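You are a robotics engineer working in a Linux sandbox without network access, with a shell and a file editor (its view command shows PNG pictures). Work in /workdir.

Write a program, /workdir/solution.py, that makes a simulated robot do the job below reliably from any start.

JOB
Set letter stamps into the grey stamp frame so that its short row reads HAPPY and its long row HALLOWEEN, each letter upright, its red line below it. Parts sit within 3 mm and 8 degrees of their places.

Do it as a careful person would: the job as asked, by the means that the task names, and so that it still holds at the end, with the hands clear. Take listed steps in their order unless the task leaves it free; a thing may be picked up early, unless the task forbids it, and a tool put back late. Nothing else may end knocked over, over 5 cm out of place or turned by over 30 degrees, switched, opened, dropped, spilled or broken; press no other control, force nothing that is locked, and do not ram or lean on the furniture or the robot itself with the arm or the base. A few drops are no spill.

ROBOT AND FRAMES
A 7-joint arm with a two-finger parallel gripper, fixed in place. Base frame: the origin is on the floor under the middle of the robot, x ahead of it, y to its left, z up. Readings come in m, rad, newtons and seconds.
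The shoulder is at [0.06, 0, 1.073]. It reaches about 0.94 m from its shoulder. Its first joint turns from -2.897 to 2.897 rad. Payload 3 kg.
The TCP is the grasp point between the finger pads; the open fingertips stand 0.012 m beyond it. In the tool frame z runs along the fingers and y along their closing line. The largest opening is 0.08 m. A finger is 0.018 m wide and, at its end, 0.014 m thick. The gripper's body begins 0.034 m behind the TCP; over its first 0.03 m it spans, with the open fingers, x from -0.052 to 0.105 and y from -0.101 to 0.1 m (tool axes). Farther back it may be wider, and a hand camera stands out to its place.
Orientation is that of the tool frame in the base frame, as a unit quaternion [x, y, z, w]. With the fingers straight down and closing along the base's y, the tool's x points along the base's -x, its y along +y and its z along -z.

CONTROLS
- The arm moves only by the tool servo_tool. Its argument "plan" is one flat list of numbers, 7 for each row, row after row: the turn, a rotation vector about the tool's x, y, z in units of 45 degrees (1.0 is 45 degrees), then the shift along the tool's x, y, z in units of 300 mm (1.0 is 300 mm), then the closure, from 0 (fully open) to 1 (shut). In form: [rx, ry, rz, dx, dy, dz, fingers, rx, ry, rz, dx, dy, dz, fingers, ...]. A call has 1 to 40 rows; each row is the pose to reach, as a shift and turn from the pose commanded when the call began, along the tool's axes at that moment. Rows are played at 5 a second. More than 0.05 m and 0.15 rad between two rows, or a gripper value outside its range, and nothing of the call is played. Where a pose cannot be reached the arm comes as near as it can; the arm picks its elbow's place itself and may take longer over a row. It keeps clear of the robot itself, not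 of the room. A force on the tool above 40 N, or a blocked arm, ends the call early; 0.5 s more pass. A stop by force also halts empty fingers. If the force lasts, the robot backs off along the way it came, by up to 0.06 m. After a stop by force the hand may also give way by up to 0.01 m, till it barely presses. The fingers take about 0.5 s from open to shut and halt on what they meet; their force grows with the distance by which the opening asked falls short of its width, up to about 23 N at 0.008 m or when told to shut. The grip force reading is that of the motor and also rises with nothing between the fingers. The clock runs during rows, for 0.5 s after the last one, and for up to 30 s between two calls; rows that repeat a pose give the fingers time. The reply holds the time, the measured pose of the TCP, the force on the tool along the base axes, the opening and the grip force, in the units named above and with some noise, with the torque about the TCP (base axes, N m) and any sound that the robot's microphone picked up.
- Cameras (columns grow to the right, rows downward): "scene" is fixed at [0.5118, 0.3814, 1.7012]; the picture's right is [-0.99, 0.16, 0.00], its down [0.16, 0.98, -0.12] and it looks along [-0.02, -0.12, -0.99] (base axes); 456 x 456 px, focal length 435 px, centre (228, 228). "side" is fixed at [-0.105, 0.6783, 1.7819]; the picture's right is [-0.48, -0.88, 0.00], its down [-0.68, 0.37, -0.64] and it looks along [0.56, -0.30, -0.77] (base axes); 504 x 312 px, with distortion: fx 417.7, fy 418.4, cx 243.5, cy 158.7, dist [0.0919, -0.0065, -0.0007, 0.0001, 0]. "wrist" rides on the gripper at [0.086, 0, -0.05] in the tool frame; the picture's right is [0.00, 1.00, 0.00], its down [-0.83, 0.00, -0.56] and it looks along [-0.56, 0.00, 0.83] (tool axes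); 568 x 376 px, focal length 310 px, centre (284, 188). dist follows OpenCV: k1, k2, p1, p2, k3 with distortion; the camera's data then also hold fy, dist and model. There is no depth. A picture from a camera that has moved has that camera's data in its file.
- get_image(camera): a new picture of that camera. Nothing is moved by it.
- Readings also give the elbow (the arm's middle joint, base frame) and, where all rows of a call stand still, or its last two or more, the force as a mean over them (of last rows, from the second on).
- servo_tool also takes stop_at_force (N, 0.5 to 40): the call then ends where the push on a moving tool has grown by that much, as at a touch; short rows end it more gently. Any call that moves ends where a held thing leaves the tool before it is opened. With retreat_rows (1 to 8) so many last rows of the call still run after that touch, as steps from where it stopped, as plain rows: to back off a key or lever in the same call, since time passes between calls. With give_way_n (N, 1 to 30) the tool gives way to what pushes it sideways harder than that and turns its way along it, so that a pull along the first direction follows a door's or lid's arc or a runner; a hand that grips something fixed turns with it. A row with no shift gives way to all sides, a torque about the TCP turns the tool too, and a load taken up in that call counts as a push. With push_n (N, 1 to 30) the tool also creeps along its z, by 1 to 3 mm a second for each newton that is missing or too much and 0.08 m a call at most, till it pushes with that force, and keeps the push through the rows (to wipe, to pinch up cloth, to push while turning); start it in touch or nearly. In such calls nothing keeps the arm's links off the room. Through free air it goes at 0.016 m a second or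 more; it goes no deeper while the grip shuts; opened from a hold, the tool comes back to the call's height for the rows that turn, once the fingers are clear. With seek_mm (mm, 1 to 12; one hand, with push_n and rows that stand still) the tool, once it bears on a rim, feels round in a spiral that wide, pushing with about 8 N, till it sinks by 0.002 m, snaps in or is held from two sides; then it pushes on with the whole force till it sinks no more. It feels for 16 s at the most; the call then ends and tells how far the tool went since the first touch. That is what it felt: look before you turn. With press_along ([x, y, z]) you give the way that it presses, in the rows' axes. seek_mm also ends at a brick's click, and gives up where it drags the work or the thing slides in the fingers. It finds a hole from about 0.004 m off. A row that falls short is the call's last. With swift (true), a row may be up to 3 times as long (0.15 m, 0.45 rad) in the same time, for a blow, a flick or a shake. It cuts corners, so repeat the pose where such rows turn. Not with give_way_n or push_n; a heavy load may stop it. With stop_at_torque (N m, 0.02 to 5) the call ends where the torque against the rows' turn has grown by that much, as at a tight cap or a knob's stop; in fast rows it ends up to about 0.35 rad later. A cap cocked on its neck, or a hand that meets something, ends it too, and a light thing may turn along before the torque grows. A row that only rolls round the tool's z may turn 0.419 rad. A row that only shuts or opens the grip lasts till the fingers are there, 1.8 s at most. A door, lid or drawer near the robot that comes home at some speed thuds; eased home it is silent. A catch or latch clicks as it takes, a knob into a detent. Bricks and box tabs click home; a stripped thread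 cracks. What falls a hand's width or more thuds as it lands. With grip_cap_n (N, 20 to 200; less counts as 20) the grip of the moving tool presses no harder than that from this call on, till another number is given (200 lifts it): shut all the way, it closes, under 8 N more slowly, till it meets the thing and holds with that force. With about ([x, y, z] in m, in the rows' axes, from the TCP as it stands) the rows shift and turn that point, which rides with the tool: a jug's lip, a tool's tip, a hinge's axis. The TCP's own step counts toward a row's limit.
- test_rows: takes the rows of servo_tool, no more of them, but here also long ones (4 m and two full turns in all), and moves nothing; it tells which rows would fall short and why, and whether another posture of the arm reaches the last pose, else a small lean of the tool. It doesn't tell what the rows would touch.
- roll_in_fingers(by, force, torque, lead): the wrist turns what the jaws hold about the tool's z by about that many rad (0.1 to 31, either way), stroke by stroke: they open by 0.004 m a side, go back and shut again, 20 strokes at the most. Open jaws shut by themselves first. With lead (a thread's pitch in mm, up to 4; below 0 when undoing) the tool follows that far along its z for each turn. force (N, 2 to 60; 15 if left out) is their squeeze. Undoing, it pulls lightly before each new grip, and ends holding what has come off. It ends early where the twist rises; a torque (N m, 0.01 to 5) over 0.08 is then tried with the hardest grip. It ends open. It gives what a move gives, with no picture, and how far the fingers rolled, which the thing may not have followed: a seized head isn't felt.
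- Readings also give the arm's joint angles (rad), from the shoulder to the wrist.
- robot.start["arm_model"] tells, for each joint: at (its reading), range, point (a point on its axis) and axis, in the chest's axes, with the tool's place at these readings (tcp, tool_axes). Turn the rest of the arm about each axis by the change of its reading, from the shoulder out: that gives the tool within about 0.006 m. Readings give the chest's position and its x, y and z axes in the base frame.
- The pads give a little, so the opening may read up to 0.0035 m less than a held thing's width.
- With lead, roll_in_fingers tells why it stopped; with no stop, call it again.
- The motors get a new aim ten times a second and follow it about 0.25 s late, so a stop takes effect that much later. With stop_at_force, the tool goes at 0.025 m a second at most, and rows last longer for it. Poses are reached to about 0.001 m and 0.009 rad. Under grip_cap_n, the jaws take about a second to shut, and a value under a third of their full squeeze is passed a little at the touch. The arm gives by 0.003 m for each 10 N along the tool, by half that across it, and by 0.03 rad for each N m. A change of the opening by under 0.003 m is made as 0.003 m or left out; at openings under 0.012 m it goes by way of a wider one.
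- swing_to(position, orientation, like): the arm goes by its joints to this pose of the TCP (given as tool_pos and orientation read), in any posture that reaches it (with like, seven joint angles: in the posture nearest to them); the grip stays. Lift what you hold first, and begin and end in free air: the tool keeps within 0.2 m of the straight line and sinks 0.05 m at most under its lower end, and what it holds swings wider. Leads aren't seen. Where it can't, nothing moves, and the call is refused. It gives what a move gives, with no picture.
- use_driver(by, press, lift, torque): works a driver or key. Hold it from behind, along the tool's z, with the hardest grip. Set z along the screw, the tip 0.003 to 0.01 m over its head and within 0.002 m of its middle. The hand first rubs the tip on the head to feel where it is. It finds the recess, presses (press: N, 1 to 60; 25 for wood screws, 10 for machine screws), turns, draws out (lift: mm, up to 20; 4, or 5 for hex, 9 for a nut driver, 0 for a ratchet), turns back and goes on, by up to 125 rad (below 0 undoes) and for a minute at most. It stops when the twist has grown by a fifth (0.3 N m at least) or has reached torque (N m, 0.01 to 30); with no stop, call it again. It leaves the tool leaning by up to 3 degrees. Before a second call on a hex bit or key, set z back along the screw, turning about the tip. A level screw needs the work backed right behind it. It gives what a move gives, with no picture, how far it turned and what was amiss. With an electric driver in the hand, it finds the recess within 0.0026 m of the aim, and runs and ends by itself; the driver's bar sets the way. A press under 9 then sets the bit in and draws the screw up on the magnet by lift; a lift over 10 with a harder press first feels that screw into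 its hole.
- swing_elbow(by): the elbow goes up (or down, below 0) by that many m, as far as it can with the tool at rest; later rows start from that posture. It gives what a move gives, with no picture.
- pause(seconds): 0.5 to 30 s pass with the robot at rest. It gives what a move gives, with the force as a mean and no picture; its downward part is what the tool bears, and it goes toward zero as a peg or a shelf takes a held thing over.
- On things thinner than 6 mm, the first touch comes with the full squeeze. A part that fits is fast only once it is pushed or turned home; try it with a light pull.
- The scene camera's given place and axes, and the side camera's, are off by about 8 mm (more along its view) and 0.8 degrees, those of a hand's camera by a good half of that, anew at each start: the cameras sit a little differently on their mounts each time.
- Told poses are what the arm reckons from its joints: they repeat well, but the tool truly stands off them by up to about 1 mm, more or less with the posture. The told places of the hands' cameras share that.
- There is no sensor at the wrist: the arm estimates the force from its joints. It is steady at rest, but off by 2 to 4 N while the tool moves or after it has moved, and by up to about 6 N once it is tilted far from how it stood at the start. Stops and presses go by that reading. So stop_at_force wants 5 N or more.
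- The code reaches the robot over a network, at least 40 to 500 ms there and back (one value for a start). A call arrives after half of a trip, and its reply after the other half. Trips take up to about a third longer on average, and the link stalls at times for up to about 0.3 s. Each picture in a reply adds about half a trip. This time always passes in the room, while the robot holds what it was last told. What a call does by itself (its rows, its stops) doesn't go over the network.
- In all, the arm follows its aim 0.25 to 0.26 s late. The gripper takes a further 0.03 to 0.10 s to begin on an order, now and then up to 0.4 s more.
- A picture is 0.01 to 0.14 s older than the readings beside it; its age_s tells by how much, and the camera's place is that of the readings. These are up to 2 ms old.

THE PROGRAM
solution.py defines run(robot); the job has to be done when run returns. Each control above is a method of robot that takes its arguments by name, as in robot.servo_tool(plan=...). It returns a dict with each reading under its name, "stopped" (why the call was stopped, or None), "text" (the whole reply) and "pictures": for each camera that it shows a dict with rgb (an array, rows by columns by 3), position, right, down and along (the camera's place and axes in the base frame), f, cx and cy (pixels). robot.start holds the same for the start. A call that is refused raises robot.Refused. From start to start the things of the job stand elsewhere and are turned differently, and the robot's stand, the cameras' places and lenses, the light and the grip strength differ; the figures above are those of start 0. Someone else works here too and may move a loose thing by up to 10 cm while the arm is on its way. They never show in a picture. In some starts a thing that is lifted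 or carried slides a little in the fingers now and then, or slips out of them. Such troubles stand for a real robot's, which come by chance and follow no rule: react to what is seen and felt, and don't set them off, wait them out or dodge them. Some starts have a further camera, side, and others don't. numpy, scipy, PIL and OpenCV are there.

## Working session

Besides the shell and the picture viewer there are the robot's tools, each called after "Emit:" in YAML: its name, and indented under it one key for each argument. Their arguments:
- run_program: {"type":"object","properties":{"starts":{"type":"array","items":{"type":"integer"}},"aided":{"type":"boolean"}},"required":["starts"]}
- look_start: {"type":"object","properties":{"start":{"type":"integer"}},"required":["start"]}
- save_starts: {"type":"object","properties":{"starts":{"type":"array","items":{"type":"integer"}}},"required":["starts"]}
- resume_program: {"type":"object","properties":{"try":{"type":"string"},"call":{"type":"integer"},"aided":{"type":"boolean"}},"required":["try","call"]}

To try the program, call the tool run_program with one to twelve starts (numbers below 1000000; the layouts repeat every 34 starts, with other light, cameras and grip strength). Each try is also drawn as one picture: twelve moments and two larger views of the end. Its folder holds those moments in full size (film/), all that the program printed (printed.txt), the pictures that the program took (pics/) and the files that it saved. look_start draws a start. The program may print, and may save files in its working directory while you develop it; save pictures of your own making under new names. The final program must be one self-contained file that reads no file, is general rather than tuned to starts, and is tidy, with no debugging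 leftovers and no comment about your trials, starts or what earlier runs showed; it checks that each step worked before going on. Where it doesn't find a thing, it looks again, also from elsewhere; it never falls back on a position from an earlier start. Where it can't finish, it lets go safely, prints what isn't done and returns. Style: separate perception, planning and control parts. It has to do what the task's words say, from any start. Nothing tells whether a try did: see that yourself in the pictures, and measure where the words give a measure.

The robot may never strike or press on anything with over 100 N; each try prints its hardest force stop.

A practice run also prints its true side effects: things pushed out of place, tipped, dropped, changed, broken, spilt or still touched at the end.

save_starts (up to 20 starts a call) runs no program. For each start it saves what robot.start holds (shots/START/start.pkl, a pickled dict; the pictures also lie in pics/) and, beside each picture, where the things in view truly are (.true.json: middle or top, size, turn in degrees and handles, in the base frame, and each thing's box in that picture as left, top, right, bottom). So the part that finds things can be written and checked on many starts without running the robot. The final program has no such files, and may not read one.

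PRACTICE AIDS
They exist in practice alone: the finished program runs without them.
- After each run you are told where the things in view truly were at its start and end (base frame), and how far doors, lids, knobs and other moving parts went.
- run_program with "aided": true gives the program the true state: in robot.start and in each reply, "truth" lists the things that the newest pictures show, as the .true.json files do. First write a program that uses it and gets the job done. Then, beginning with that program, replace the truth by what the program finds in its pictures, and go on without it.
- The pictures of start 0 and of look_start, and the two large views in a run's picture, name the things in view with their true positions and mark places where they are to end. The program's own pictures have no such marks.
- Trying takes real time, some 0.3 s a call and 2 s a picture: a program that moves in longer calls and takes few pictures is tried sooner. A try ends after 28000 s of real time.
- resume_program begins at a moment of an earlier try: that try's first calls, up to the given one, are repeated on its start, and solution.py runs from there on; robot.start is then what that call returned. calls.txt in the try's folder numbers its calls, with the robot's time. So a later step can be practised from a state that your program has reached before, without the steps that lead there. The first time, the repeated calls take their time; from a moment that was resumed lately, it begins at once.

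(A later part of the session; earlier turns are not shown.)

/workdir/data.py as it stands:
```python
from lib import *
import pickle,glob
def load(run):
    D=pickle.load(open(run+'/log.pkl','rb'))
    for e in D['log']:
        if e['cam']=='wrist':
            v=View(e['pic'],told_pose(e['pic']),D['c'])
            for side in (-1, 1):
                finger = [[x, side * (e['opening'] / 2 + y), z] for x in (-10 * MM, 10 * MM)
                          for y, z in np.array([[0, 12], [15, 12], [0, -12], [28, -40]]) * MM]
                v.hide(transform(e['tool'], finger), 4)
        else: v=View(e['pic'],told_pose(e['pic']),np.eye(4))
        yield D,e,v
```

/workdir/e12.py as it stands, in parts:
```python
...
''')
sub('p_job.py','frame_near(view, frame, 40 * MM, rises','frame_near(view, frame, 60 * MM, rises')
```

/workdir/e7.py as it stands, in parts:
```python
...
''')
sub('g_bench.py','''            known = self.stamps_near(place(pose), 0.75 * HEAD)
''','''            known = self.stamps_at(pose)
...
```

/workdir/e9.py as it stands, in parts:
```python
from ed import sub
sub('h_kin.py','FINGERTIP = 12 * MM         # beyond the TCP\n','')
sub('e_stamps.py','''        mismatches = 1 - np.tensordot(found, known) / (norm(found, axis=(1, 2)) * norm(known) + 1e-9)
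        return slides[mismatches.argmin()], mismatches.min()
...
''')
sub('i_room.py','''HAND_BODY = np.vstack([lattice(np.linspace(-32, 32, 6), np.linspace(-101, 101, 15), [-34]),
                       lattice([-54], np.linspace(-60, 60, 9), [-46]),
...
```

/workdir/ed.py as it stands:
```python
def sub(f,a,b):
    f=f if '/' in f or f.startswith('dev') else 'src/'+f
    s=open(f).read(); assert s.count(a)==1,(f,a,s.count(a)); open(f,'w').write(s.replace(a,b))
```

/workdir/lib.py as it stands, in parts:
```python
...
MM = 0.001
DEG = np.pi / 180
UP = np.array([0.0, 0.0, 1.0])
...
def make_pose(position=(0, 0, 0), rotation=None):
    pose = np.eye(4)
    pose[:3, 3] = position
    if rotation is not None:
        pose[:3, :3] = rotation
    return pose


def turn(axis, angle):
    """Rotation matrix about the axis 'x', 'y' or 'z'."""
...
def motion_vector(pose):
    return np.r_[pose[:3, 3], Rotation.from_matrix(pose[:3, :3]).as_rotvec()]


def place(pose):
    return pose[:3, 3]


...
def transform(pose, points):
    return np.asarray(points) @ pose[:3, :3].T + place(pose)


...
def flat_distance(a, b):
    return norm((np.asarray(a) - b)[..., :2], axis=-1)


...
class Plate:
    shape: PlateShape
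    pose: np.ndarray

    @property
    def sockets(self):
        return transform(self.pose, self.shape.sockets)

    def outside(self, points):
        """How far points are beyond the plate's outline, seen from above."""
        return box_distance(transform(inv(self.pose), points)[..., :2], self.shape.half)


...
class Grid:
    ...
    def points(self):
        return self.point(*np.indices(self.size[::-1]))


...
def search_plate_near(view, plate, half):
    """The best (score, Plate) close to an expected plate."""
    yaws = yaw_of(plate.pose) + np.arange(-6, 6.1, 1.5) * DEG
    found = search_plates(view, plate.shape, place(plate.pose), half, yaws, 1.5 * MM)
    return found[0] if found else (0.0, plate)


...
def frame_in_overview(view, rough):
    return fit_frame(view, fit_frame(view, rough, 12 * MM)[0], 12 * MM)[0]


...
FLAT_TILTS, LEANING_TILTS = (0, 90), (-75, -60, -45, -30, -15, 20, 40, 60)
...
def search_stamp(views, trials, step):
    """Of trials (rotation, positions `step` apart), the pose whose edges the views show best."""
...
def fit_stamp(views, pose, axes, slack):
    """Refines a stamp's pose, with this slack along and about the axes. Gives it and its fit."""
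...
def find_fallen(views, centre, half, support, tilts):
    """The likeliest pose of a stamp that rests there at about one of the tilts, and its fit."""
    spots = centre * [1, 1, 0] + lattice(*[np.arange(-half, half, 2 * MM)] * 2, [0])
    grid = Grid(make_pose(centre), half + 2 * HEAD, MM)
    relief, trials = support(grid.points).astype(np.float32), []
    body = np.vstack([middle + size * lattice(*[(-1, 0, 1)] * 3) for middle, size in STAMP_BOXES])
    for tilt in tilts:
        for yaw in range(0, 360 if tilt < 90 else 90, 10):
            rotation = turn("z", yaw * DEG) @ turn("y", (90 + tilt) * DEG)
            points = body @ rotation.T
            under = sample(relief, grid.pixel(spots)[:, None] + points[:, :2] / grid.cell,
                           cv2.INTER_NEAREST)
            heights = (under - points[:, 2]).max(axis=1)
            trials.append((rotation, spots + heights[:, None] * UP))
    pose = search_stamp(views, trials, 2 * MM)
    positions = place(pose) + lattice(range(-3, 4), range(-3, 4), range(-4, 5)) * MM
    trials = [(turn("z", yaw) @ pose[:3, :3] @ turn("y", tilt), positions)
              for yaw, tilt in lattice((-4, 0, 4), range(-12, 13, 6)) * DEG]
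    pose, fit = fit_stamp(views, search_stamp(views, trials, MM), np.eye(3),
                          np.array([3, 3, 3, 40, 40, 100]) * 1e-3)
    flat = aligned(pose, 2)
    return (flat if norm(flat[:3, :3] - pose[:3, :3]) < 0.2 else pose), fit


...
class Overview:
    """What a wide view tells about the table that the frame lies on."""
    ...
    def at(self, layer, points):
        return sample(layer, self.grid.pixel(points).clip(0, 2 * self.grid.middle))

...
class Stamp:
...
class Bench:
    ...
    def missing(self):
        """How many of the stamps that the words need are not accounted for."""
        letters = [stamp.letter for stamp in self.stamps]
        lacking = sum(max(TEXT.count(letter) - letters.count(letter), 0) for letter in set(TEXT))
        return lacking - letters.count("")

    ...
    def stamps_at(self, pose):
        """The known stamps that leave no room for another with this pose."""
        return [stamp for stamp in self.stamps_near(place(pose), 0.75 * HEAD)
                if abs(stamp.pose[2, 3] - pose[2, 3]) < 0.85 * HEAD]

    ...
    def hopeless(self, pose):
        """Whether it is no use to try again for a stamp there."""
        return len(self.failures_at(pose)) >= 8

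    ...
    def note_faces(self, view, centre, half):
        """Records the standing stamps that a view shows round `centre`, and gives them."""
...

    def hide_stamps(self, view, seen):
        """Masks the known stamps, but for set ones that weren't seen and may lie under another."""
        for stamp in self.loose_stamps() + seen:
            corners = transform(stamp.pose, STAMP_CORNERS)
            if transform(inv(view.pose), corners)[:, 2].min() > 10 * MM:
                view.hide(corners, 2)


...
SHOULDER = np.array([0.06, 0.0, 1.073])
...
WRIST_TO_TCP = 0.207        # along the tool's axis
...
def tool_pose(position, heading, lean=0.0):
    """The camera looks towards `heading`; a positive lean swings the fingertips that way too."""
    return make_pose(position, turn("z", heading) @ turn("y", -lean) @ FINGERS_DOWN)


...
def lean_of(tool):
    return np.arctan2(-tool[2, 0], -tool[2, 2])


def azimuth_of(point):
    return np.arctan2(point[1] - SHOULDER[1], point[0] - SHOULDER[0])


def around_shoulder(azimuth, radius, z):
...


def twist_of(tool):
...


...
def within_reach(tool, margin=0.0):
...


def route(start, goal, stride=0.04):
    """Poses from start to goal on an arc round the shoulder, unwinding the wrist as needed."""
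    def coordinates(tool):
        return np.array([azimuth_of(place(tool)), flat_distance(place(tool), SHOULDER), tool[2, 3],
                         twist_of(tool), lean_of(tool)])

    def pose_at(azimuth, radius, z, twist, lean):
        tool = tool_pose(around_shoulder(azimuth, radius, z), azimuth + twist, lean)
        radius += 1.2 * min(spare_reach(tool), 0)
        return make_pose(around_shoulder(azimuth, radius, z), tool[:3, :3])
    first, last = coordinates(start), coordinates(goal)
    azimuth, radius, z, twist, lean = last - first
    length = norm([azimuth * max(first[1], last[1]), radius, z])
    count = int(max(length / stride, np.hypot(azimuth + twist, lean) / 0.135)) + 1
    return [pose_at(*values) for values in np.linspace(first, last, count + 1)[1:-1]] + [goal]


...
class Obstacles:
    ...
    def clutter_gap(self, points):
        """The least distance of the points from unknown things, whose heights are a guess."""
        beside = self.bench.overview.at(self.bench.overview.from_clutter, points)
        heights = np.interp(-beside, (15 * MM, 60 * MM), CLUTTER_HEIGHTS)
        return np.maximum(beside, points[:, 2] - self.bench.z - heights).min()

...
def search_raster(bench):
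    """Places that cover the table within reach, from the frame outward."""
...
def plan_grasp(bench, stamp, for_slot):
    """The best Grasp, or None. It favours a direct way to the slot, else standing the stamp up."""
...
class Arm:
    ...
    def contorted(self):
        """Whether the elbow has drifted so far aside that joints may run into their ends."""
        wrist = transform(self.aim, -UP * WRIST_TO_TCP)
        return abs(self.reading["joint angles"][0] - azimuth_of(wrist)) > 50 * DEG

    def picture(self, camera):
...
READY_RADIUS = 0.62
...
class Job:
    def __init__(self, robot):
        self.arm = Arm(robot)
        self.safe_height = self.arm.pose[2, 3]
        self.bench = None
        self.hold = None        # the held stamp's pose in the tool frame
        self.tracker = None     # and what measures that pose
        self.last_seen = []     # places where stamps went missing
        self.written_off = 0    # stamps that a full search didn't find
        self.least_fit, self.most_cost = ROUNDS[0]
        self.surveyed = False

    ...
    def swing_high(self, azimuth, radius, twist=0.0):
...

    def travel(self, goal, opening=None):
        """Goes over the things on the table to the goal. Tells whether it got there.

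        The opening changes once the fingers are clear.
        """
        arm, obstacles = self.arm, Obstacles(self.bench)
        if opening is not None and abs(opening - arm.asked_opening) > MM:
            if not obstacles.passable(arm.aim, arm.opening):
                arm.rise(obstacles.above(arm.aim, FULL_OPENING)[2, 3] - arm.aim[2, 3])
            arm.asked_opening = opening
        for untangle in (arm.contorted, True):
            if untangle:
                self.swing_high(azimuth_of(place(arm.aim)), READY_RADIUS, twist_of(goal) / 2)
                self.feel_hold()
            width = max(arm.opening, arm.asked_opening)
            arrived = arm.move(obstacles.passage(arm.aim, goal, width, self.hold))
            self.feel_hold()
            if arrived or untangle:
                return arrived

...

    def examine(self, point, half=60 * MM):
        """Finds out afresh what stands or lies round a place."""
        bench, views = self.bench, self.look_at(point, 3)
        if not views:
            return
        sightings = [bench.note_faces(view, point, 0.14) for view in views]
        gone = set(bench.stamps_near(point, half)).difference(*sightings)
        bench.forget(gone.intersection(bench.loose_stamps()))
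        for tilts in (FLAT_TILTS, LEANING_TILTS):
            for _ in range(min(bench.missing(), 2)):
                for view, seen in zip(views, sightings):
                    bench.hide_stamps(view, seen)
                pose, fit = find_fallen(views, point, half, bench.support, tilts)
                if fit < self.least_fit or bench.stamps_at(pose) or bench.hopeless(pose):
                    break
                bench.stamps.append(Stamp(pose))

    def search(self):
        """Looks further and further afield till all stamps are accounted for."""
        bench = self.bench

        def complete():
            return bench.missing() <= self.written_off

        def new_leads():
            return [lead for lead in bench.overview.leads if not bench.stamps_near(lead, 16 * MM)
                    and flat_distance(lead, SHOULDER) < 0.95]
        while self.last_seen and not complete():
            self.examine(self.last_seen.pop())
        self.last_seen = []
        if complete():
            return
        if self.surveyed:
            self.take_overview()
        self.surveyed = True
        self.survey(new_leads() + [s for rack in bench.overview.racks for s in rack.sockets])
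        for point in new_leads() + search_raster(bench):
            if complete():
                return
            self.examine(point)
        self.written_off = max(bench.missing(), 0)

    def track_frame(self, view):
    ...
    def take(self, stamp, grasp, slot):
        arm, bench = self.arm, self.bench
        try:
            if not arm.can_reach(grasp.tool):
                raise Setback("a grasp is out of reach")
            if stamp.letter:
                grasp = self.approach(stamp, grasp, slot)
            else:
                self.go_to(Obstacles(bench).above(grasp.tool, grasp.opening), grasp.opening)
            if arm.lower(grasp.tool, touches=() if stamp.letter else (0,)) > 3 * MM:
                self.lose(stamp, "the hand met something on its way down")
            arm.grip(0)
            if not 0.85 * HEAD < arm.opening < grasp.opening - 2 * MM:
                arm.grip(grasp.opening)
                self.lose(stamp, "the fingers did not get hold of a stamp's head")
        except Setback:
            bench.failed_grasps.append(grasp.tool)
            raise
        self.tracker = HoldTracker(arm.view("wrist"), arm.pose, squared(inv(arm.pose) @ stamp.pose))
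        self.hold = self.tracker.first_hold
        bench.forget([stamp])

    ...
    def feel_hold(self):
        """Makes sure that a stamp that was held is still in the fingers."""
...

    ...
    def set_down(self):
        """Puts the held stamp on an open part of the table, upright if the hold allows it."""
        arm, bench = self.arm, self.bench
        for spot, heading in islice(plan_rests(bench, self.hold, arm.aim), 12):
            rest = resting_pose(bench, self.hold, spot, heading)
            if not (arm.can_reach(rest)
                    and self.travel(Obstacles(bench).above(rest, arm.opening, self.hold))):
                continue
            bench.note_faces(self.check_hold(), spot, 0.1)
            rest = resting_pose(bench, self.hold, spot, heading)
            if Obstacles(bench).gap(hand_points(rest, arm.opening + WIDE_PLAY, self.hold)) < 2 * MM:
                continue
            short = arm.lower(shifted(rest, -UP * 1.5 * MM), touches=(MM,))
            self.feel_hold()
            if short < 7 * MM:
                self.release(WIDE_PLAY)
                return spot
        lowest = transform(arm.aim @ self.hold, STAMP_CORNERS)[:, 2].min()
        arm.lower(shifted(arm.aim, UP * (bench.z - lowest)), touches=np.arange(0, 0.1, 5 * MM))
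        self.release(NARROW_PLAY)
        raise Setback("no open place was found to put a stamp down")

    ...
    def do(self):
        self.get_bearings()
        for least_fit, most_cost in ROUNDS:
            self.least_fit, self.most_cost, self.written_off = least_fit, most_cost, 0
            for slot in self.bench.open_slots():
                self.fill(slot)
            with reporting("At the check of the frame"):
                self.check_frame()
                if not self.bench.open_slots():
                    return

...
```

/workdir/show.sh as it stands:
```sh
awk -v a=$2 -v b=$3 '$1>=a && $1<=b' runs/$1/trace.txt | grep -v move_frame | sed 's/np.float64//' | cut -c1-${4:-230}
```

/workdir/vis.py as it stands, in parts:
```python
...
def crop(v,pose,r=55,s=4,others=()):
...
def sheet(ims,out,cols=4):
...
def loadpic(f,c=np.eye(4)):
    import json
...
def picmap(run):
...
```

```bash
cd /workdir && grep -E "examine|find_fallen|overview|check_frame|take slot . \?|PRINT|set_down" runs/026_start226/trace.txt | cut -c1-150|head -40;  sh show.sh 026_start226 326 330 200
```

```text
26 43s   take_overview -> (2, 10)
42 82s   find_fallen -> ((0, 90), '0.50', [234.7, 759.3, 755.7], array([-0.68,  0.7 ,  0.23]))
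42 82s   find_fallen -> ((-75, -60, -45, -30, -15, 20, 40, 60), '0.48', [234.8, 759.4, 756.6], array([-0.66,  0.7 ,  0.26]))
42 82s   examine -> ([243.0, 755.2, 760.0], 'AABEEHHLNOPPRSTWY', 1, [])
48 104s   find_fallen -> ((0, 90), '0.33', [441.6, 495.5, 760.1], array([-0.54,  0.83,  0.15]))
48 104s   find_fallen -> ((-75, -60, -45, -30, -15, 20, 40, 60), '0.26', [475.6, 464.7, 768.4], array([ 0.38, -0.46, -0.8 ]))
48 104s   examine -> ([479.6, 514.3, 756.0], 'AABEEHHLNOPPRSTWY', 1, [])
54 126s   find_fallen -> ((0, 90), '0.18', [427.0, 541.9, 765.7], array([ 0.01,  0.04, -1.  ]))
54 126s   find_fallen -> ((-75, -60, -45, -30, -15, 20, 40, 60), '0.35', [363.6, 598.0, 768.8], array([ 0.28, -0.23,  0.93]))
54 126s   examine -> ([409.1, 585.2, 756.0], 'AABEEHHLNOPPRSTWY', 1, [])
60 149s   find_fallen -> ((0, 90), '0.21', [596.6, 454.7, 762.6], array([ 0.04,  0.09, -0.99]))
60 149s   find_fallen -> ((-75, -60, -45, -30, -15, 20, 40, 60), '0.24', [592.1, 449.8, 765.1], array([ 0.39,  0.39, -0.83]))
60 149s   examine -> ([550.1, 443.4, 756.0], 'AABEEHHLNOPPRSTWY', 1, [])
66 170s   find_fallen -> ((0, 90), '0.19', [390.2, 641.1, 752.1], array([0.74, 0.64, 0.21]))
66 170s   find_fallen -> ((-75, -60, -45, -30, -15, 20, 40, 60), '0.18', [339.1, 702.8, 775.3], array([ 0.29, -0.36, -0.89]))
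66 170s   examine -> ([338.6, 656.1, 756.0], 'AABEEHHLNOPPRSTWY', 1, [])
72 192s   find_fallen -> ((0, 90), '0.26', [449.7, 482.7, 765.8], array([ 0.78, -0.62,  0.07]))
72 192s   find_fallen -> ((-75, -60, -45, -30, -15, 20, 40, 60), '0.35', [469.4, 463.2, 766.3], array([ 0.63, -0.67,  0.39]))
72 192s   examine -> ([408.7, 443.8, 756.0], 'AABEEHHLNOPPRSTWY', 1, [])
78 213s   find_fallen -> ((0, 90), '0.25', [531.7, 525.0, 760.3], array([-0.63,  0.74,  0.22]))
78 213s   find_fallen -> ((-75, -60, -45, -30, -15, 20, 40, 60), '0.22', [509.0, 526.5, 767.5], array([-0.4 ,  0.51, -0.76]))
78 213s   examine -> ([550.5, 584.8, 756.0], 'AABEEHHLNOPPRSTWY', 1, [])
84 234s   find_fallen -> ((0, 90), '0.29', [616.2, 400.3, 771.8], array([-0.68,  0.72,  0.14]))
84 234s   find_fallen -> ((-75, -60, -45, -30, -15, 20, 40, 60), '0.20', [611.7, 399.9, 780.0], array([ 0.42,  0.43, -0.8 ]))
84 234s   examine -> ([620.7, 372.5, 756.0], 'AABEEHHLNOPPRSTWY', 1, [])
90 256s   find_fallen -> ((0, 90), '0.23', [362.8, 573.5, 763.7], array([-0.75, -0.65,  0.11]))
90 256s   find_fallen -> ((-75, -60, -45, -30, -15, 20, 40, 60), '0.21', [368.9, 556.0, 769.4], array([ 0.67, -0.31, -0.67]))
90 256s   examine -> ([338.2, 514.7, 756.0], 'AABEEHHLNOPPRSTWY', 1, [])
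96 277s   find_fallen -> ((0, 90), '0.21', [447.0, 636.8, 751.6], array([ 0.78, -0.59,  0.21]))
96 277s   find_fallen -> ((-75, -60, -45, -30, -15, 20, 40, 60), '0.33', [442.0, 636.4, 789.0], array([ 0.2 , -0.28,  0.94]))
96 277s   examine -> ([480.0, 655.7, 756.0], 'AABEEHHLNOPPRSTWY', 1, [])
102 297s   find_fallen -> ((0, 90), '0.24', [522.6, 405.2, 765.9], array([-0.62,  0.75, -0.24]))
102 297s   find_fallen -> ((-75, -60, -45, -30, -15, 20, 40, 60), '0.31', [534.6, 396.2, 764.4], array([ 0.68, -0.67,  0.31]))
102 297s   examine -> ([479.2, 372.9, 756.0], 'AABEEHHLNOPPRSTWY', 1, [])
108 317s   find_fallen -> ((0, 90), '0.20', [579.9, 504.0, 758.6], array([ 0.82, -0.57, -0.05]))
108 317s   find_fallen -> ((-75, -60, -45, -30, -15, 20, 40, 60), '0.26', [588.8, 496.2, 756.1], array([ 0.55, -0.48,  0.68]))
108 317s   examine -> ([621.0, 513.9, 756.0], 'AABEEHHLNOPPRSTWY', 1, [])
114 337s   find_fallen -> ((0, 90), '0.32', [304.1, 581.7, 769.5], array([ 0.67, -0.7 , -0.23]))
114 337s   find_fallen -> ((-75, -60, -45, -30, -15, 20, 40, 60), '0.40', [322.0, 594.7, 787.2], array([ 0.13, -0.12,  0.98]))
114 337s   examine -> ([267.7, 585.6, 756.0], 'AABEEHHLNOPPRSTWY', 1, [])
326 744s   check_frame -> [8]
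326 744s take slot 8 ? r0.779 tw52 ln5 z0.7630 sp29 op30 cost 4.88 [0.0, 0.0, 13.0] p95.0
329 753s   lower -> ('27.5', True, [-1.8, 0.9, -0.2], 'foot off', [-2.6, -0.2])
329 753s PRINT At letter 4 (L) of HALLOWEEN: the hand met something on its way down.
```

```bash
cd /workdir && grep -E "find_fallen.*'0\.(4[5-9]|[5-9])|take slot . \?|PRINT" runs/026_start226/trace.txt | cut -c1-150; sed -n '/^170 /,/^215 /p;/^171 /,/^214 /p' runs/026_start216/joints.txt | uniq | grep -v test_ | cut -c1-130 | head -24; python3 - <<'E'
from vis import *
m=picmap('026_start224'); n=picmap('026_start226')
sheet([cv2.resize(cv2.imread(f),(568,376)) for f in [m[k] for k in (26,48,52)]+[n[k] for k in (38,40,42)]],'v/a.png',3)
E
```

```text
42 82s   find_fallen -> ((0, 90), '0.50', [234.7, 759.3, 755.7], array([-0.68,  0.7 ,  0.23]))
42 82s   find_fallen -> ((-75, -60, -45, -30, -15, 20, 40, 60), '0.48', [234.8, 759.4, 756.6], array([-0.66,  0.7 ,  0.26]))
138 422s   find_fallen -> ((0, 90), '0.63', [237.7, 759.2, 750.1], array([-0.63,  0.78, -0.  ]))
326 744s take slot 8 ? r0.779 tw52 ln5 z0.7630 sp29 op30 cost 4.88 [0.0, 0.0, 13.0] p95.0
329 753s PRINT At letter 4 (L) of HALLOWEEN: the hand met something on its way down.
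336 764s   find_fallen -> ((0, 90), '0.66', [237.6, 758.5, 750.0], array([-0.63,  0.78, -0.03]))
336 764s take slot 8 ? r0.775 tw53 ln10 z0.7621 sp41 op30 cost 5.97 [-4.0, 0.0, 13.0] p100.0
355 805s   find_fallen -> ((0, 90), '0.74', [289.9, 470.3, 749.5], array([-0.9 ,  0.44, -0.02]))
355 805s take slot 8 ? r0.524 tw-91 ln30 z0.7591 sp253 op30 cost 2.49 [-0.0, 0.0, 11.0] p-60.0
391 879s PRINT Done: the frame reads HAPPY / HALLOWEEN.Traceback (most recent call last):
  File "<stdin>", line 3, in <module>
KeyError: 26
```

View /workdir/v/a.png

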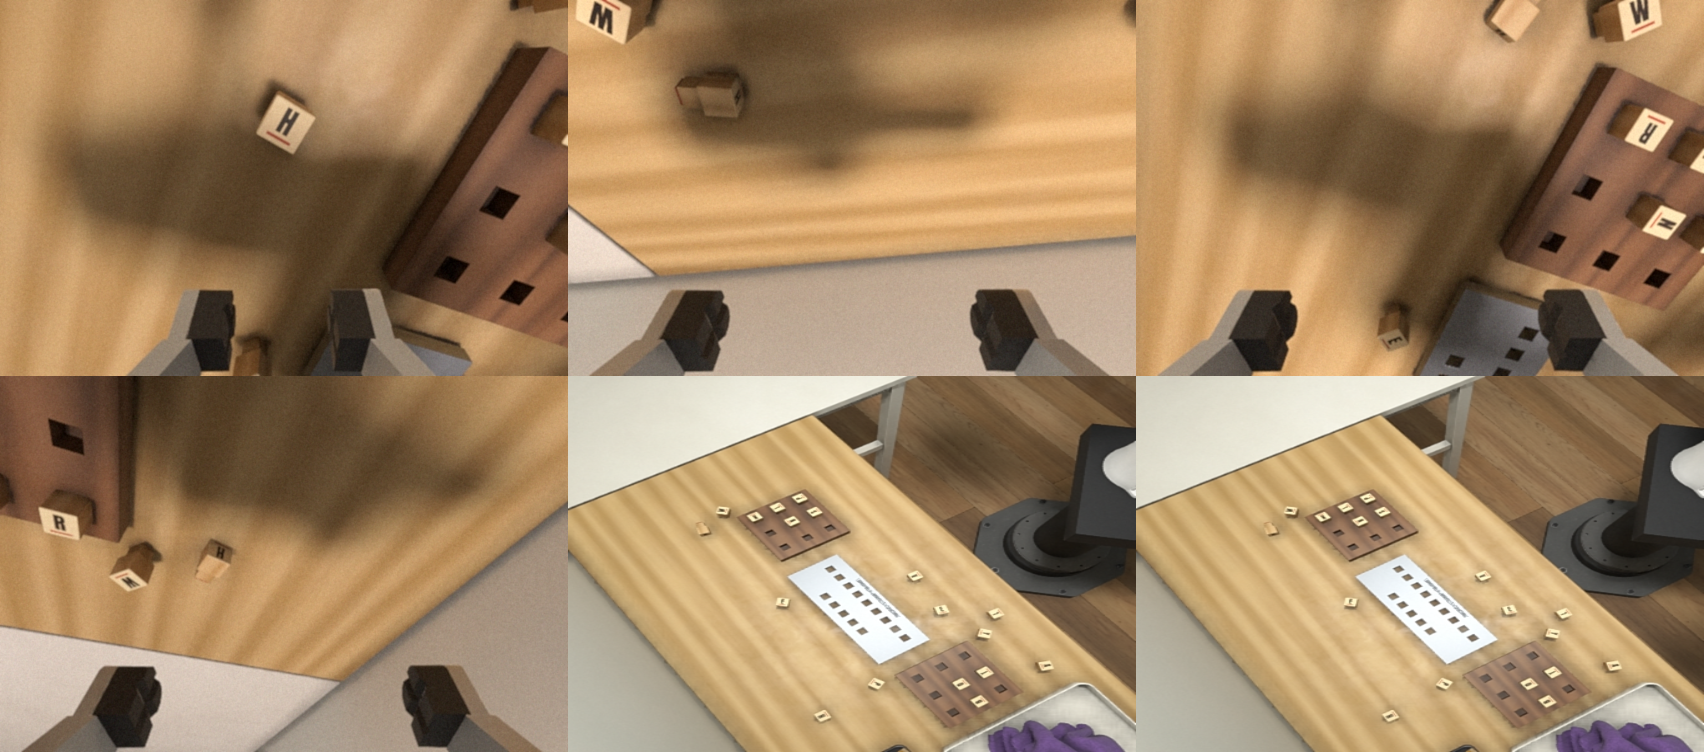

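```bash
cd /workdir && rm v/a.png; awk '$1>=160 && $1<=215' runs/026_start216/joints.txt | grep -v test_ | cut -c1-120 | head -24; cat > pv.py <<'E'
from vis import *
import sys
ims=[]
for a in sys.argv[1:]:
    r,ks=a.split(':'); m=picmap(r)
    for k in ks.split(','):
        k=min(m,key=lambda x:abs(x-int(k)+.1)); im=cv2.resize(cv2.imread(m[k]),(568,376)); cv2.putText(im,str(k),(5,25),0,.8,(0,0,255),2); ims.append(im)
sheet(ims,'v/a.png',min(3,len(ims)))
E
python3 pv.py 026_start224:26,48,52 026_start226:38,40,42
```

```text
161 servo az73 r0.770 tw2 ln0 z0.8932 sp35 q[1.03, 0.96, 0.39, 1.1, -0.35, 1.14, 0.11] el1.19 op80.1 
163 servo az79 r0.586 tw2 ln-12 z0.8881 sp173 q[0.93, 0.51, 0.5, 1.89, -0.28, 1.03, 0.15] el1.31 op80.1 
165 servo az52 r0.489 tw2 ln-12 z0.8876 sp270 q[0.56, 0.23, 0.34, 2.28, -0.11, 0.86, 0.04] el1.36 op80.1 
167 servo az54 r0.439 tw-59 ln12 z0.8916 sp386 q[0.64, -0.01, 0.31, 2.65, -0.45, 0.43, 1.45] el1.39 op80.1 
169 servo az49 r0.448 tw65 ln12 z0.8911 sp373 q[0.61, 0.02, 0.24, 2.61, 0.42, 0.46, -1.52] el1.39 op80.1 
172 servo az54 r0.448 tw-67 ln30 z0.8126 sp376 q[1.46, 0.63, -0.17, 2.12, 2.27, -0.57, -0.79] el1.28 op29.6 
173 servo az54 r0.448 tw-67 ln30 z0.7564 sp358 q[1.52, 0.78, -0.22, 2.09, 2.23, -0.48, -0.68] el1.24 op29.6 
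174 servo az54 r0.447 tw-68 ln30 z0.7565 sp358 q[1.52, 0.78, -0.22, 2.08, 2.24, -0.48, -0.68] el1.24 op19.5 
188 servo az54 r0.447 tw-68 ln30 z0.7564 sp358 q[1.52, 0.78, -0.22, 2.08, 2.24, -0.48, -0.68] el1.24 op19.5 
189 servo az54 r0.447 tw-68 ln30 z0.7565 sp358 q[1.52, 0.78, -0.22, 2.08, 2.24, -0.48, -0.68] el1.24 op25.5 
190 servo az54 r0.447 tw-68 ln30 z0.8124 sp375 q[1.47, 0.63, -0.18, 2.12, 2.29, -0.57, -0.8] el1.28 op25.5 
191 servo az52 r0.451 tw-65 ln13 z0.8421 sp371 q[1.15, 0.51, -0.12, 2.01, 2.85, -0.57, -1.61] el1.31 op79.8 
192 servo az52 r0.450 tw-66 ln13 z0.8460 sp373 q[1.14, 0.5, -0.11, 2.01, 2.85, -0.58, -1.61] el1.31 op79.8 
193 swing az52 r0.620 tw-32 ln0 z0.9799 sp174 q[0.9, 0.31, 0.0, 1.9, 0.0, 0.93, 0.56] el1.35 op79.8 
194 servo az49 r0.459 tw-63 ln-12 z0.8883 sp323 q[0.83, 0.11, -0.02, 2.45, 0.28, 0.71, 0.83] el1.38 op79.8 
196 servo az53 r0.428 tw-7 ln12 z0.8915 sp419 q[0.88, -0.05, 0.03, 2.77, -0.12, 0.21, 0.24] el1.39 op79.8 
198 servo az54 r0.455 tw72 ln0 z0.8927 sp349 q[0.92, 0.05, 0.02, 2.55, 0.0, 0.55, -1.25] el1.38 op79.8 
201 servo az54 r0.446 tw-68 ln30 z0.8128 sp376 q[2.39, 0.82, -1.04, 2.58, 0.79, 0.24, 0.95] el1.26 op30.4 
202 servo az54 r0.447 tw-68 ln30 z0.7566 sp358 q[2.19, 0.88, -0.82, 2.51, 0.86, 0.11, 0.94] el1.23 op30.4 
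203 servo az54 r0.447 tw-68 ln30 z0.7566 sp358 q[2.19, 0.88, -0.82, 2.51, 0.86, 0.11, 0.94] el1.23 op19.5 
206 servo az54 r0.446 tw-68 ln30 z0.9518 sp383 q[2.86, 0.7, -1.69, 2.65, 0.36, 0.52, 1.11] el1.32 op19.5 
207 swing az54 r0.620 tw-45 ln-0 z0.9801 sp173 q[0.95, 0.31, -0.01, 1.9, 0.0, 0.94, 0.78] el1.35 op19.5 
208 servo az52 r0.391 tw-89 ln-60 z0.8238 sp346 q[0.52, 0.37, 0.02, 2.45, 1.04, 1.18, 0.32] el1.34 op19.5 
210 servo az52 r0.391 tw-89 ln-60 z0.7928 sp337 q[0.52, 0.46, 0.03, 2.42, 1.07, 1.14, 0.28] el1.32 op19.5 stopped in row
```

View /workdir/v/a.png

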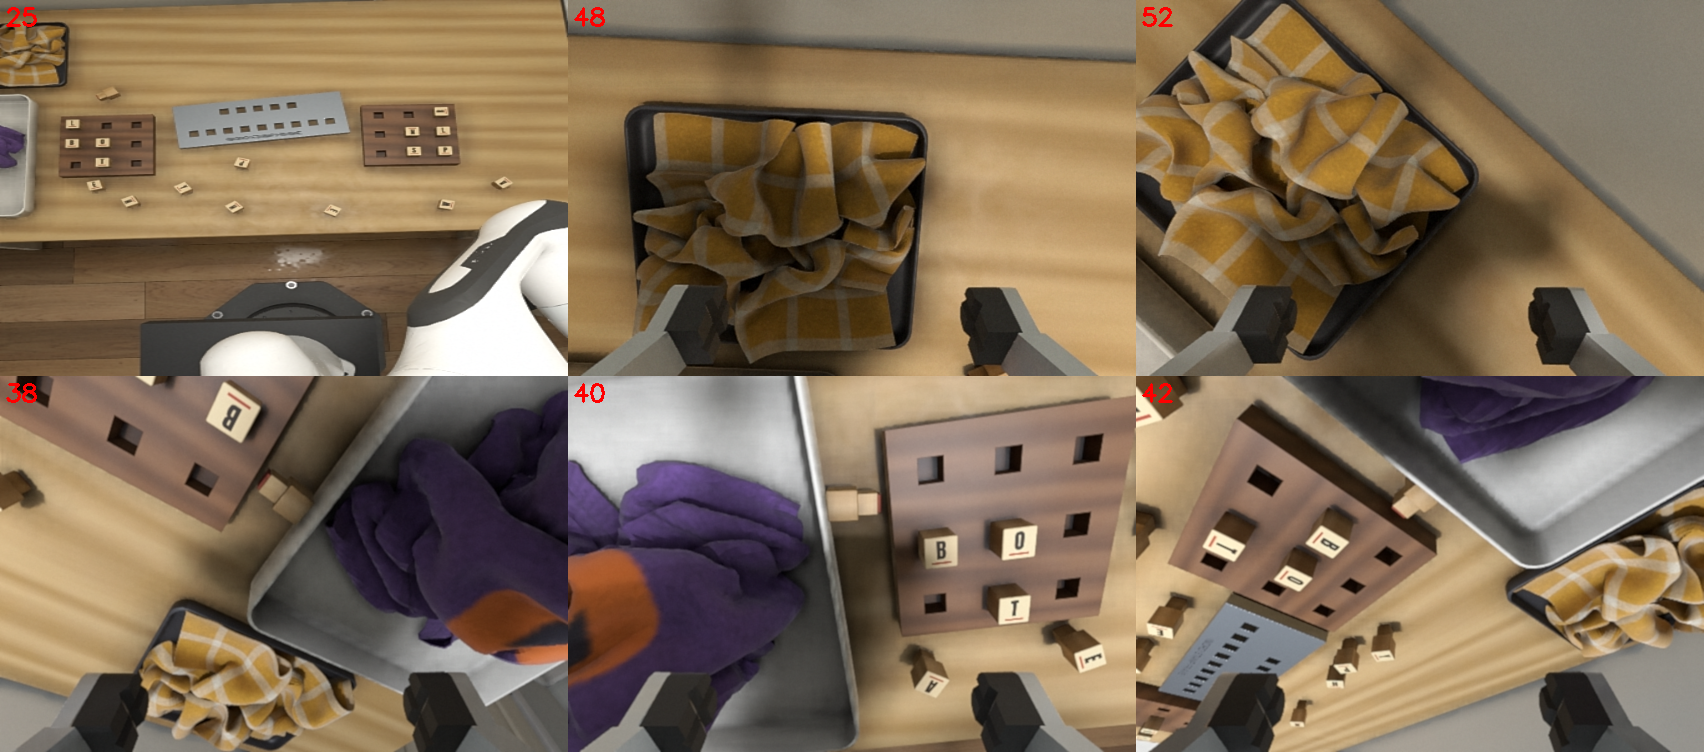

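```bash
cd /workdir && cat > t27.py <<'E'
import glob,re,numpy as np
F=[];Q=[]
for f in glob.glob('runs/01[6-9]*/trace.txt')+glob.glob('runs/02*/trace.txt'):
    for l in open(f):
        m=re.search(r"find_fallen -> .*'(0\.\d+)', (\[.*?\])",l)
        if m: F.append((float(m[1]),f[5:-10],l.split()[0],m[2]))
    for l in open(f.replace('trace','joints')):
        q=eval(re.search(r'q(\[.*?\])',l)[1]); Q.append((abs(q[4]),f[5:-10],l[:110]))
print(np.histogram([f[0] for f in F],np.arange(.1,1,.05)))
for f in sorted(F):
    if .42<f[0]<.64: print(f)
Q.sort(reverse=True); seen=set()
for q in Q:
    if q[1] not in seen and len(seen)<7: seen.add(q[1]); print(q)
E
python3 t27.py; cat > t28.py <<'E'
from vis import *
import lib
def bench_of(run,ks,kscene):
    pm=picmap(run); c=np.load('runs/%s/corr.npy'%run)
    F=pickle.load(open(sorted(glob.glob('runs/%s/hold_*.pkl'%run))[0],'rb'))['frame']
    b=Bench(F); v=loadpic(pm[kscene]); s,plate=search_plate_near(v,b.frame,.05)
    v.correction=inv(v.told)@b.frame.pose@inv(frame_in_overview(v,plate.pose))@v.pose
    b.overview=Overview(v,b.frame)
    return b,[loadpic(pm[k],c) for k in ks]
if __name__=='__main__':
    b,vs=bench_of('026_start226',(38,40,42),25)
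    p=np.array([.243,.755,.76])
    for v in vs: b.hide_stamps(v,b.note_faces(v,p,.14))
    ss=lib.search_stamp
    def ss2(*a):
        r=ss(*a); print('search',place(r).round(4),r[:3,2].round(2),fit_stamp(vs,r,np.eye(3),np.array([3,3,3,40,40,100])*1e-3)[1]); return r
    lib.search_stamp=ss2
    pose,fit=find_fallen(vs,p,.06,b.support,FLAT_TILTS); print(fit)
    T=make_pose([.2377,.759,.750],turn('z',129*DEG)@turn('y',90*DEG))
    q,fit=fit_stamp(vs,T,np.eye(3),np.array([3,3,3,40,40,100])*1e-3); print(place(q),fit, b.overview.at(b.overview.from_clutter,place(q)))
    sheet([crop(v,q,others=[pose]) for v in vs],'v/a.png',3)
    b,vs=bench_of('026_start224',(48,50,52),25); print(b.overview.at(b.overview.from_clutter,np.array([.865,.408,.75])))
E
python3 t28.py
```

```text
(array([ 6, 23, 29, 34, 62, 48, 30,  7,  4,  7,  8, 16, 14, 20, 21,  6,  1]), array([0.1 , 0.15, 0.2 , 0.25, 0.3 , 0.35, 0.4 , 0.45, 0.5 , 0.55, 0.6 ,
       0.65, 0.7 , 0.75, 0.8 , 0.85, 0.9 , 0.95]))
(0.43, '019_start13', '431', '[343.1, 557.2, 794.4]')
(0.43, '019_start13', '437', '[431.3, 409.9, 765.4]')
(0.43, '019_start13', '437', '[431.3, 409.9, 765.4]')
(0.43, '019_start13', '615', '[446.1, 109.1, 748.6]')
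(0.43, '019_start13', '615', '[446.1, 109.1, 748.6]')
(0.43, '019_start13', '655', '[422.2, 846.1, 746.0]')
(0.43, '020_start1', '160', '[565.2, 162.9, 763.4]')
(0.43, '020_start22', '44', '[356.9, 879.9, 753.3]')
(0.44, '019_start13', '437', '[426.3, 407.4, 775.0]')
(0.44, '019_start13', '702', '[429.6, 411.7, 765.9]')
(0.44, '019_start13', '702', '[429.6, 411.7, 765.9]')
(0.44, '019_start13', '798', '[718.7, 250.8, 774.8]')
(0.44, '019_start13', '798', '[718.7, 250.8, 774.8]')
(0.44, '020_start15', '431', '[388.5, 571.5, 782.9]')
(0.45, '020_start22', '44', '[400.4, 893.2, 750.5]')
(0.46, '019_start13', '539', '[178.1, 707.6, 768.8]')
(0.46, '019_start13', '603', '[151.6, 412.0, 753.9]')
(0.48, '016_start14', '222', '[726.8, 384.9, 749.0]')
(0.48, '016_start14', '222', '[726.8, 384.9, 749.0]')
(0.48, '026_start226', '42', '[234.8, 759.4, 756.6]')
(0.5, '019_start13', '702', '[428.2, 405.8, 777.6]')
(0.5, '026_start226', '42', '[234.7, 759.3, 755.7]')
(0.53, '020_start22', '62', '[234.4, 761.4, 749.9]')
(0.54, '019_start13', '378', '[429.1, 412.9, 764.2]')
(0.54, '026_start224', '52', '[864.9, 407.8, 752.4]')
(0.55, '016_start28', '201', '[342.6, 660.7, 750.7]')
(0.56, '019_start16', '377', '[504.9, 377.7, 767.3]')
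(0.56, '020_start1', '381', '[542.4, 506.5, 751.3]')
(0.57, '020_start20', '390', '[623.2, 41.9, 786.6]')
(0.58, '019_start13', '645', '[379.5, 795.1, 755.6]')
(0.58, '020_start15', '298', '[388.4, 555.7, 766.4]')
(0.6, '020_start15', '431', '[391.3, 572.4, 800.5]')
(0.6, '020_start22', '187', '[235.6, 760.3, 749.6]')
(0.61, '020_start1', '233', '[428.1, 628.7, 751.4]')
(0.61, '020_start1', '303', '[357.0, 534.0, 766.6]')
(0.61, '020_start1', '336', '[525.6, 525.3, 750.7]')
(0.62, '020_start1', '87', '[410.4, 647.6, 750.4]')
(0.63, '019_start16', '261', '[448.3, 398.6, 766.5]')
(0.63, '026_start226', '138', '[237.7, 759.2, 750.1]')
(2.85, '026_start216', '192 servo az52 r0.450 tw-66 ln13 z0.8460 sp373 q[1.14, 0.5, -0.11, 2.01, 2.85, -0.58, -1.61] el1.31 op79.8 \n')
(2.51, '024_start131', '256 servo az58 r0.625 tw180 ln-40 z0.7699 sp247 q[0.4, 0.83, 0.53, 1.9, -2.51, 0.25, -1.04] el1.24 op26.0 \n')
(2.22, '024_start165', '277 servo az58 r0.627 tw180 ln-35 z0.7691 sp244 q[0.48, 0.81, 0.42, 1.87, -2.22, 0.15, -1.27] el1.24 op36.4 \n')
(2.13, '018_start23', '258 servo az54 r0.414 tw-42 ln25 z0.7638 sp414 q[-0.5, 1.16, 1.2, 2.63, -2.13, 1.21, 2.08] el1.17 op19.1 \n')
(1.65, '019_start12', '434 servo az38 r0.525 tw30 ln25 z0.7838 sp326 q[0.81, 0.49, -0.05, 2.26, 1.65, 0.2, -2.04] el1.31 op33.0 stopp')
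(1.47, '019_start30', '346 servo az42 r0.616 tw31 ln30 z0.7763 sp244 q[0.68, 0.66, 0.12, 2.0, 1.47, 0.17, -1.94] el1.27 op19.4 \n')
(1.37, '018_start32', '366 servo az35 r0.574 tw-89 ln-60 z0.7737 sp171 q[0.78, 0.89, -0.5, 1.79, 1.37, 1.52, 0.45] el1.21 op36.4 \n')
search [0.239 0.759 0.75 ] [-0.64  0.77  0.  ] 0.5478723404255319
search [0.236 0.759 0.753] [-0.68  0.7   0.21] 0.5277777777777778
0.5277777777777778
[0.23726271 0.75920937 0.74882793] 0.5513513513513514 0.015071843
-0.022381887
```

View /workdir/v/a.png

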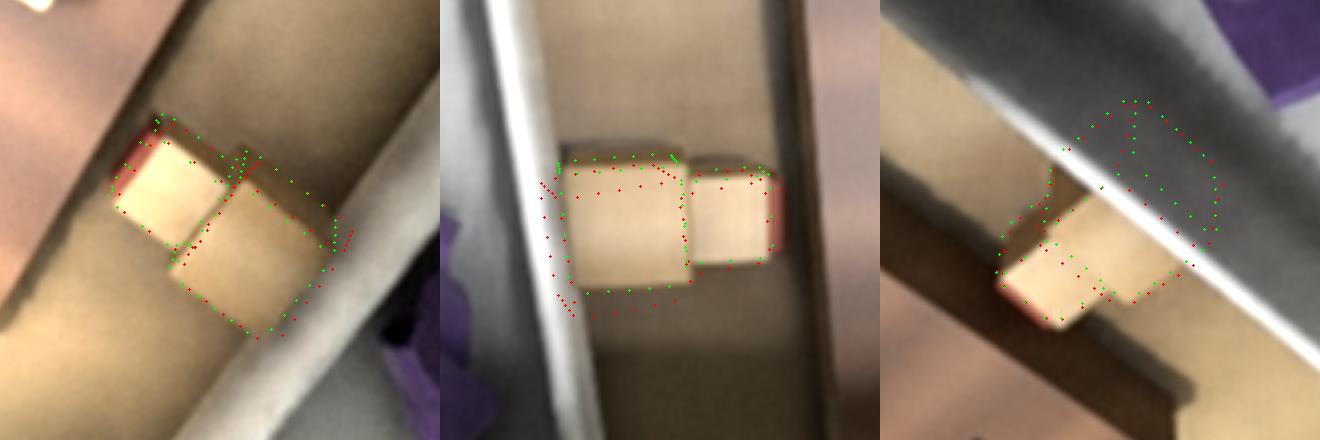

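```bash
cd /workdir && cat > e14.py <<'E'
from ed import sub
sub('e_stamps.py','''    pose, fit = fit_stamp(views, search_stamp(views, trials, MM), np.eye(3),
                          np.array([3, 3, 3, 40, 40, 100]) * 1e-3)
''','''    fits = [fit_stamp(views, guess, np.eye(3), np.array([3, 3, 3, 40, 40, 100]) * 1e-3)
            for guess in (pose, search_stamp(views, trials, MM))]
    pose, fit = max(fits, key=lambda entry: entry[1])
''')
sub('i_room.py','''        return np.maximum(beside, points[:, 2] - self.bench.z - heights).min()''','''        return np.maximum(beside - 5 * MM, points[:, 2] - self.bench.z - heights).min()''')
sub('g_bench.py','''    def hide_stamps(self, view, seen):''','''    def note_fallen(self, views, centre, half, tilts, least_fit):
        """Records a fallen stamp round `centre`. Tells whether the views showed one."""
        pose, fit = find_fallen(views, centre, half, self.support, tilts)
        if self.overview.at(self.overview.from_clutter, place(pose)) < -5 * MM:
            least_fit += 0.13   # among folds and rims, edges line up by chance
        if fit < least_fit or self.stamps_at(pose) or self.hopeless(pose):
            return False
        self.stamps.append(Stamp(pose))
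        return True

    def hide_stamps(self, view, seen):''')
sub('p_job.py','''            for _ in range(min(bench.missing(), 2)):
                for view, seen in zip(views, sightings):
                    bench.hide_stamps(view, seen)
                pose, fit = find_fallen(views, point, half, bench.support, tilts)
                if fit < self.least_fit or bench.stamps_at(pose) or bench.hopeless(pose):
                    break
                bench.stamps.append(Stamp(pose))
''','''            for _ in range(min(self.sought, 2)):
                for view, seen in zip(views, sightings):
                    bench.hide_stamps(view, seen)
                if not bench.note_fallen(views, point, half, tilts, self.least_fit):
                    break
''')
sub('p_job.py','''    def examine(self, point, half=60 * MM):''','''    @property
    def sought(self):
        """How many stamps are still worth looking for."""
        return self.bench.missing() + self.doubted - self.written_off

    def examine(self, point, half=60 * MM):''')
sub('p_job.py','''        def complete():
            return bench.missing() <= self.written_off

''','')
sub('p_job.py','while self.last_seen and not complete():','while self.last_seen and self.sought > 0:')
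sub('p_job.py','''        if complete():
            return
        if self.surveyed''','''        if self.sought <= 0:
            return
        if self.surveyed''')
sub('p_job.py','''        for point in new_leads() + search_raster(bench):
            if complete():
                return
            self.examine(point)
        self.written_off = max(bench.missing(), 0)
''','''        for point in 2 * new_leads() + search_raster(bench):
            if self.sought <= 0:
                return
            self.examine(point)
        self.written_off += max(self.sought, 0)
''')
sub('p_job.py','''        self.written_off = 0    # stamps that a full search didn't find
''','''        self.doubted = 0        # fallen stamps that can't be taken, and may be something else
        self.written_off = 0    # stamps that a full search didn't find
''')
sub('p_job.py','''least_fit, most_cost, 0
''','''least_fit, most_cost, 0
            self.doubted = sum(plan_grasp(self.bench, stamp, False) is None
                               for stamp in self.bench.stamps if not stamp.letter)
''')
# wrist flips
sub('m_control.py','''        """Whether the elbow has drifted so far aside that joints may run into their ends."""
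        wrist = transform(self.aim, -UP * WRIST_TO_TCP)
        return abs(self.reading["joint angles"][0] - azimuth_of(wrist)) > 50 * DEG
''','''        """Whether the elbow or the forearm has turned so far that joints may reach their ends."""
        joints, wrist = self.reading["joint angles"], transform(self.aim, -UP * WRIST_TO_TCP)
        return abs(joints[0] - azimuth_of(wrist)) > 50 * DEG or abs(joints[4]) > 110 * DEG
''')
sub('p_job.py','''    def travel(self, goal, opening=None):''','''    def untangle(self, goal):
        """Takes an easy posture from which to go to the goal."""
        self.swing_high(azimuth_of(place(self.arm.aim)), READY_RADIUS, twist_of(goal) / 2)
        self.feel_hold()

    def can_reach(self, goal):
        if self.arm.contorted:
            self.untangle(goal)
        return self.arm.can_reach(goal)

    def travel(self, goal, opening=None):''')
sub('p_job.py','''        for untangle in (arm.contorted, True):
            if untangle:
                self.swing_high(azimuth_of(place(arm.aim)), READY_RADIUS, twist_of(goal) / 2)
                self.feel_hold()
''','''        for tangled in (arm.contorted, True):
            if tangled:
                self.untangle(goal)
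''')
sub('p_job.py','if arrived or untangle:','if arrived or tangled:')
sub('p_job.py','if not arm.can_reach(grasp.tool):','if not self.can_reach(grasp.tool):')
sub('p_job.py','if not (arm.can_reach(rest)','if not (self.can_reach(rest)')
sub('h_kin.py','''    first, last = coordinates(start), coordinates(goal)
    azimuth, radius, z, twist, lean = last - first
    length = norm([azimuth * max(first[1], last[1]), radius, z])
    count = int(max(length / stride, np.hypot(azimuth + twist, lean) / 0.135)) + 1
    return [pose_at(*values) for values in np.linspace(first, last, count + 1)[1:-1]] + [goal]
''','''
    def leg(first, last):
        azimuth, radius, z, twist, lean = last - first
        length = norm([azimuth * max(first[1], last[1]), radius, z])
        count = int(max(length / stride, np.hypot(azimuth + twist, lean) / 0.135)) + 1
        return [pose_at(*values) for values in np.linspace(first, last, count + 1)[1:]]
    stops = [coordinates(start), coordinates(goal)]
    if abs(twist_of(goal) - twist_of(start)) > 30 * DEG and (may_flip(start) or may_flip(goal)):
        stops[1:1] = [np.r_[(0.75 * near + 0.25 * far)[:3], near[3], 0]
                      for near, far in (stops, stops[::-1])]
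    return list(chain(*map(leg, stops, stops[1:])))[:-1] + [goal]
''')
sub('h_kin.py','''def route(start, goal, stride=0.04):''','''def may_flip(tool):
    """Whether a twist at this lean could lead the tool round the forearm's axis."""
    radius = flat_distance(place(tool), SHOULDER)
    return abs(lean_of(tool)) > np.interp(radius, [0.35, 0.6, 0.8], [5, 22, 60]) * DEG


def route(start, goal, stride=0.04):''')
E
python3 e14.py && sh build.sh && python3 - <<'E'
from lib import *
rng=np.random.default_rng(0); worst=[0,0]; n=0
def rp():
    while True:
        az=rng.uniform(-1,1.5); t=tool_pose(around_shoulder(az,rng.uniform(.32,.9),rng.uniform(.8,.95)),az+rng.uniform(-110,200)*DEG,rng.uniform(-62,38)*DEG)
        if within_reach(t): return t
for i in range(3000):
    a,b=rp(),rp(); ps=[a]+route(a,b)
    m=np.array([motion_vector(inv(p)@q) for p,q in zip(ps,ps[1:])])
    w=[norm(m[:,:3],axis=1).max(),norm(m[:,3:],axis=1).max()]
    n+=w[0]>.05
    if w[0]>.05 and n<5: print([(round(flat_distance(place(t),SHOULDER),2),round(twist_of(t)/DEG),round(lean_of(t)/DEG)) for t in (a,b)],w)
    worst=np.maximum(worst,w)
print(worst,n)
E
```

```text
[0.04394961 0.13499908] 0
```

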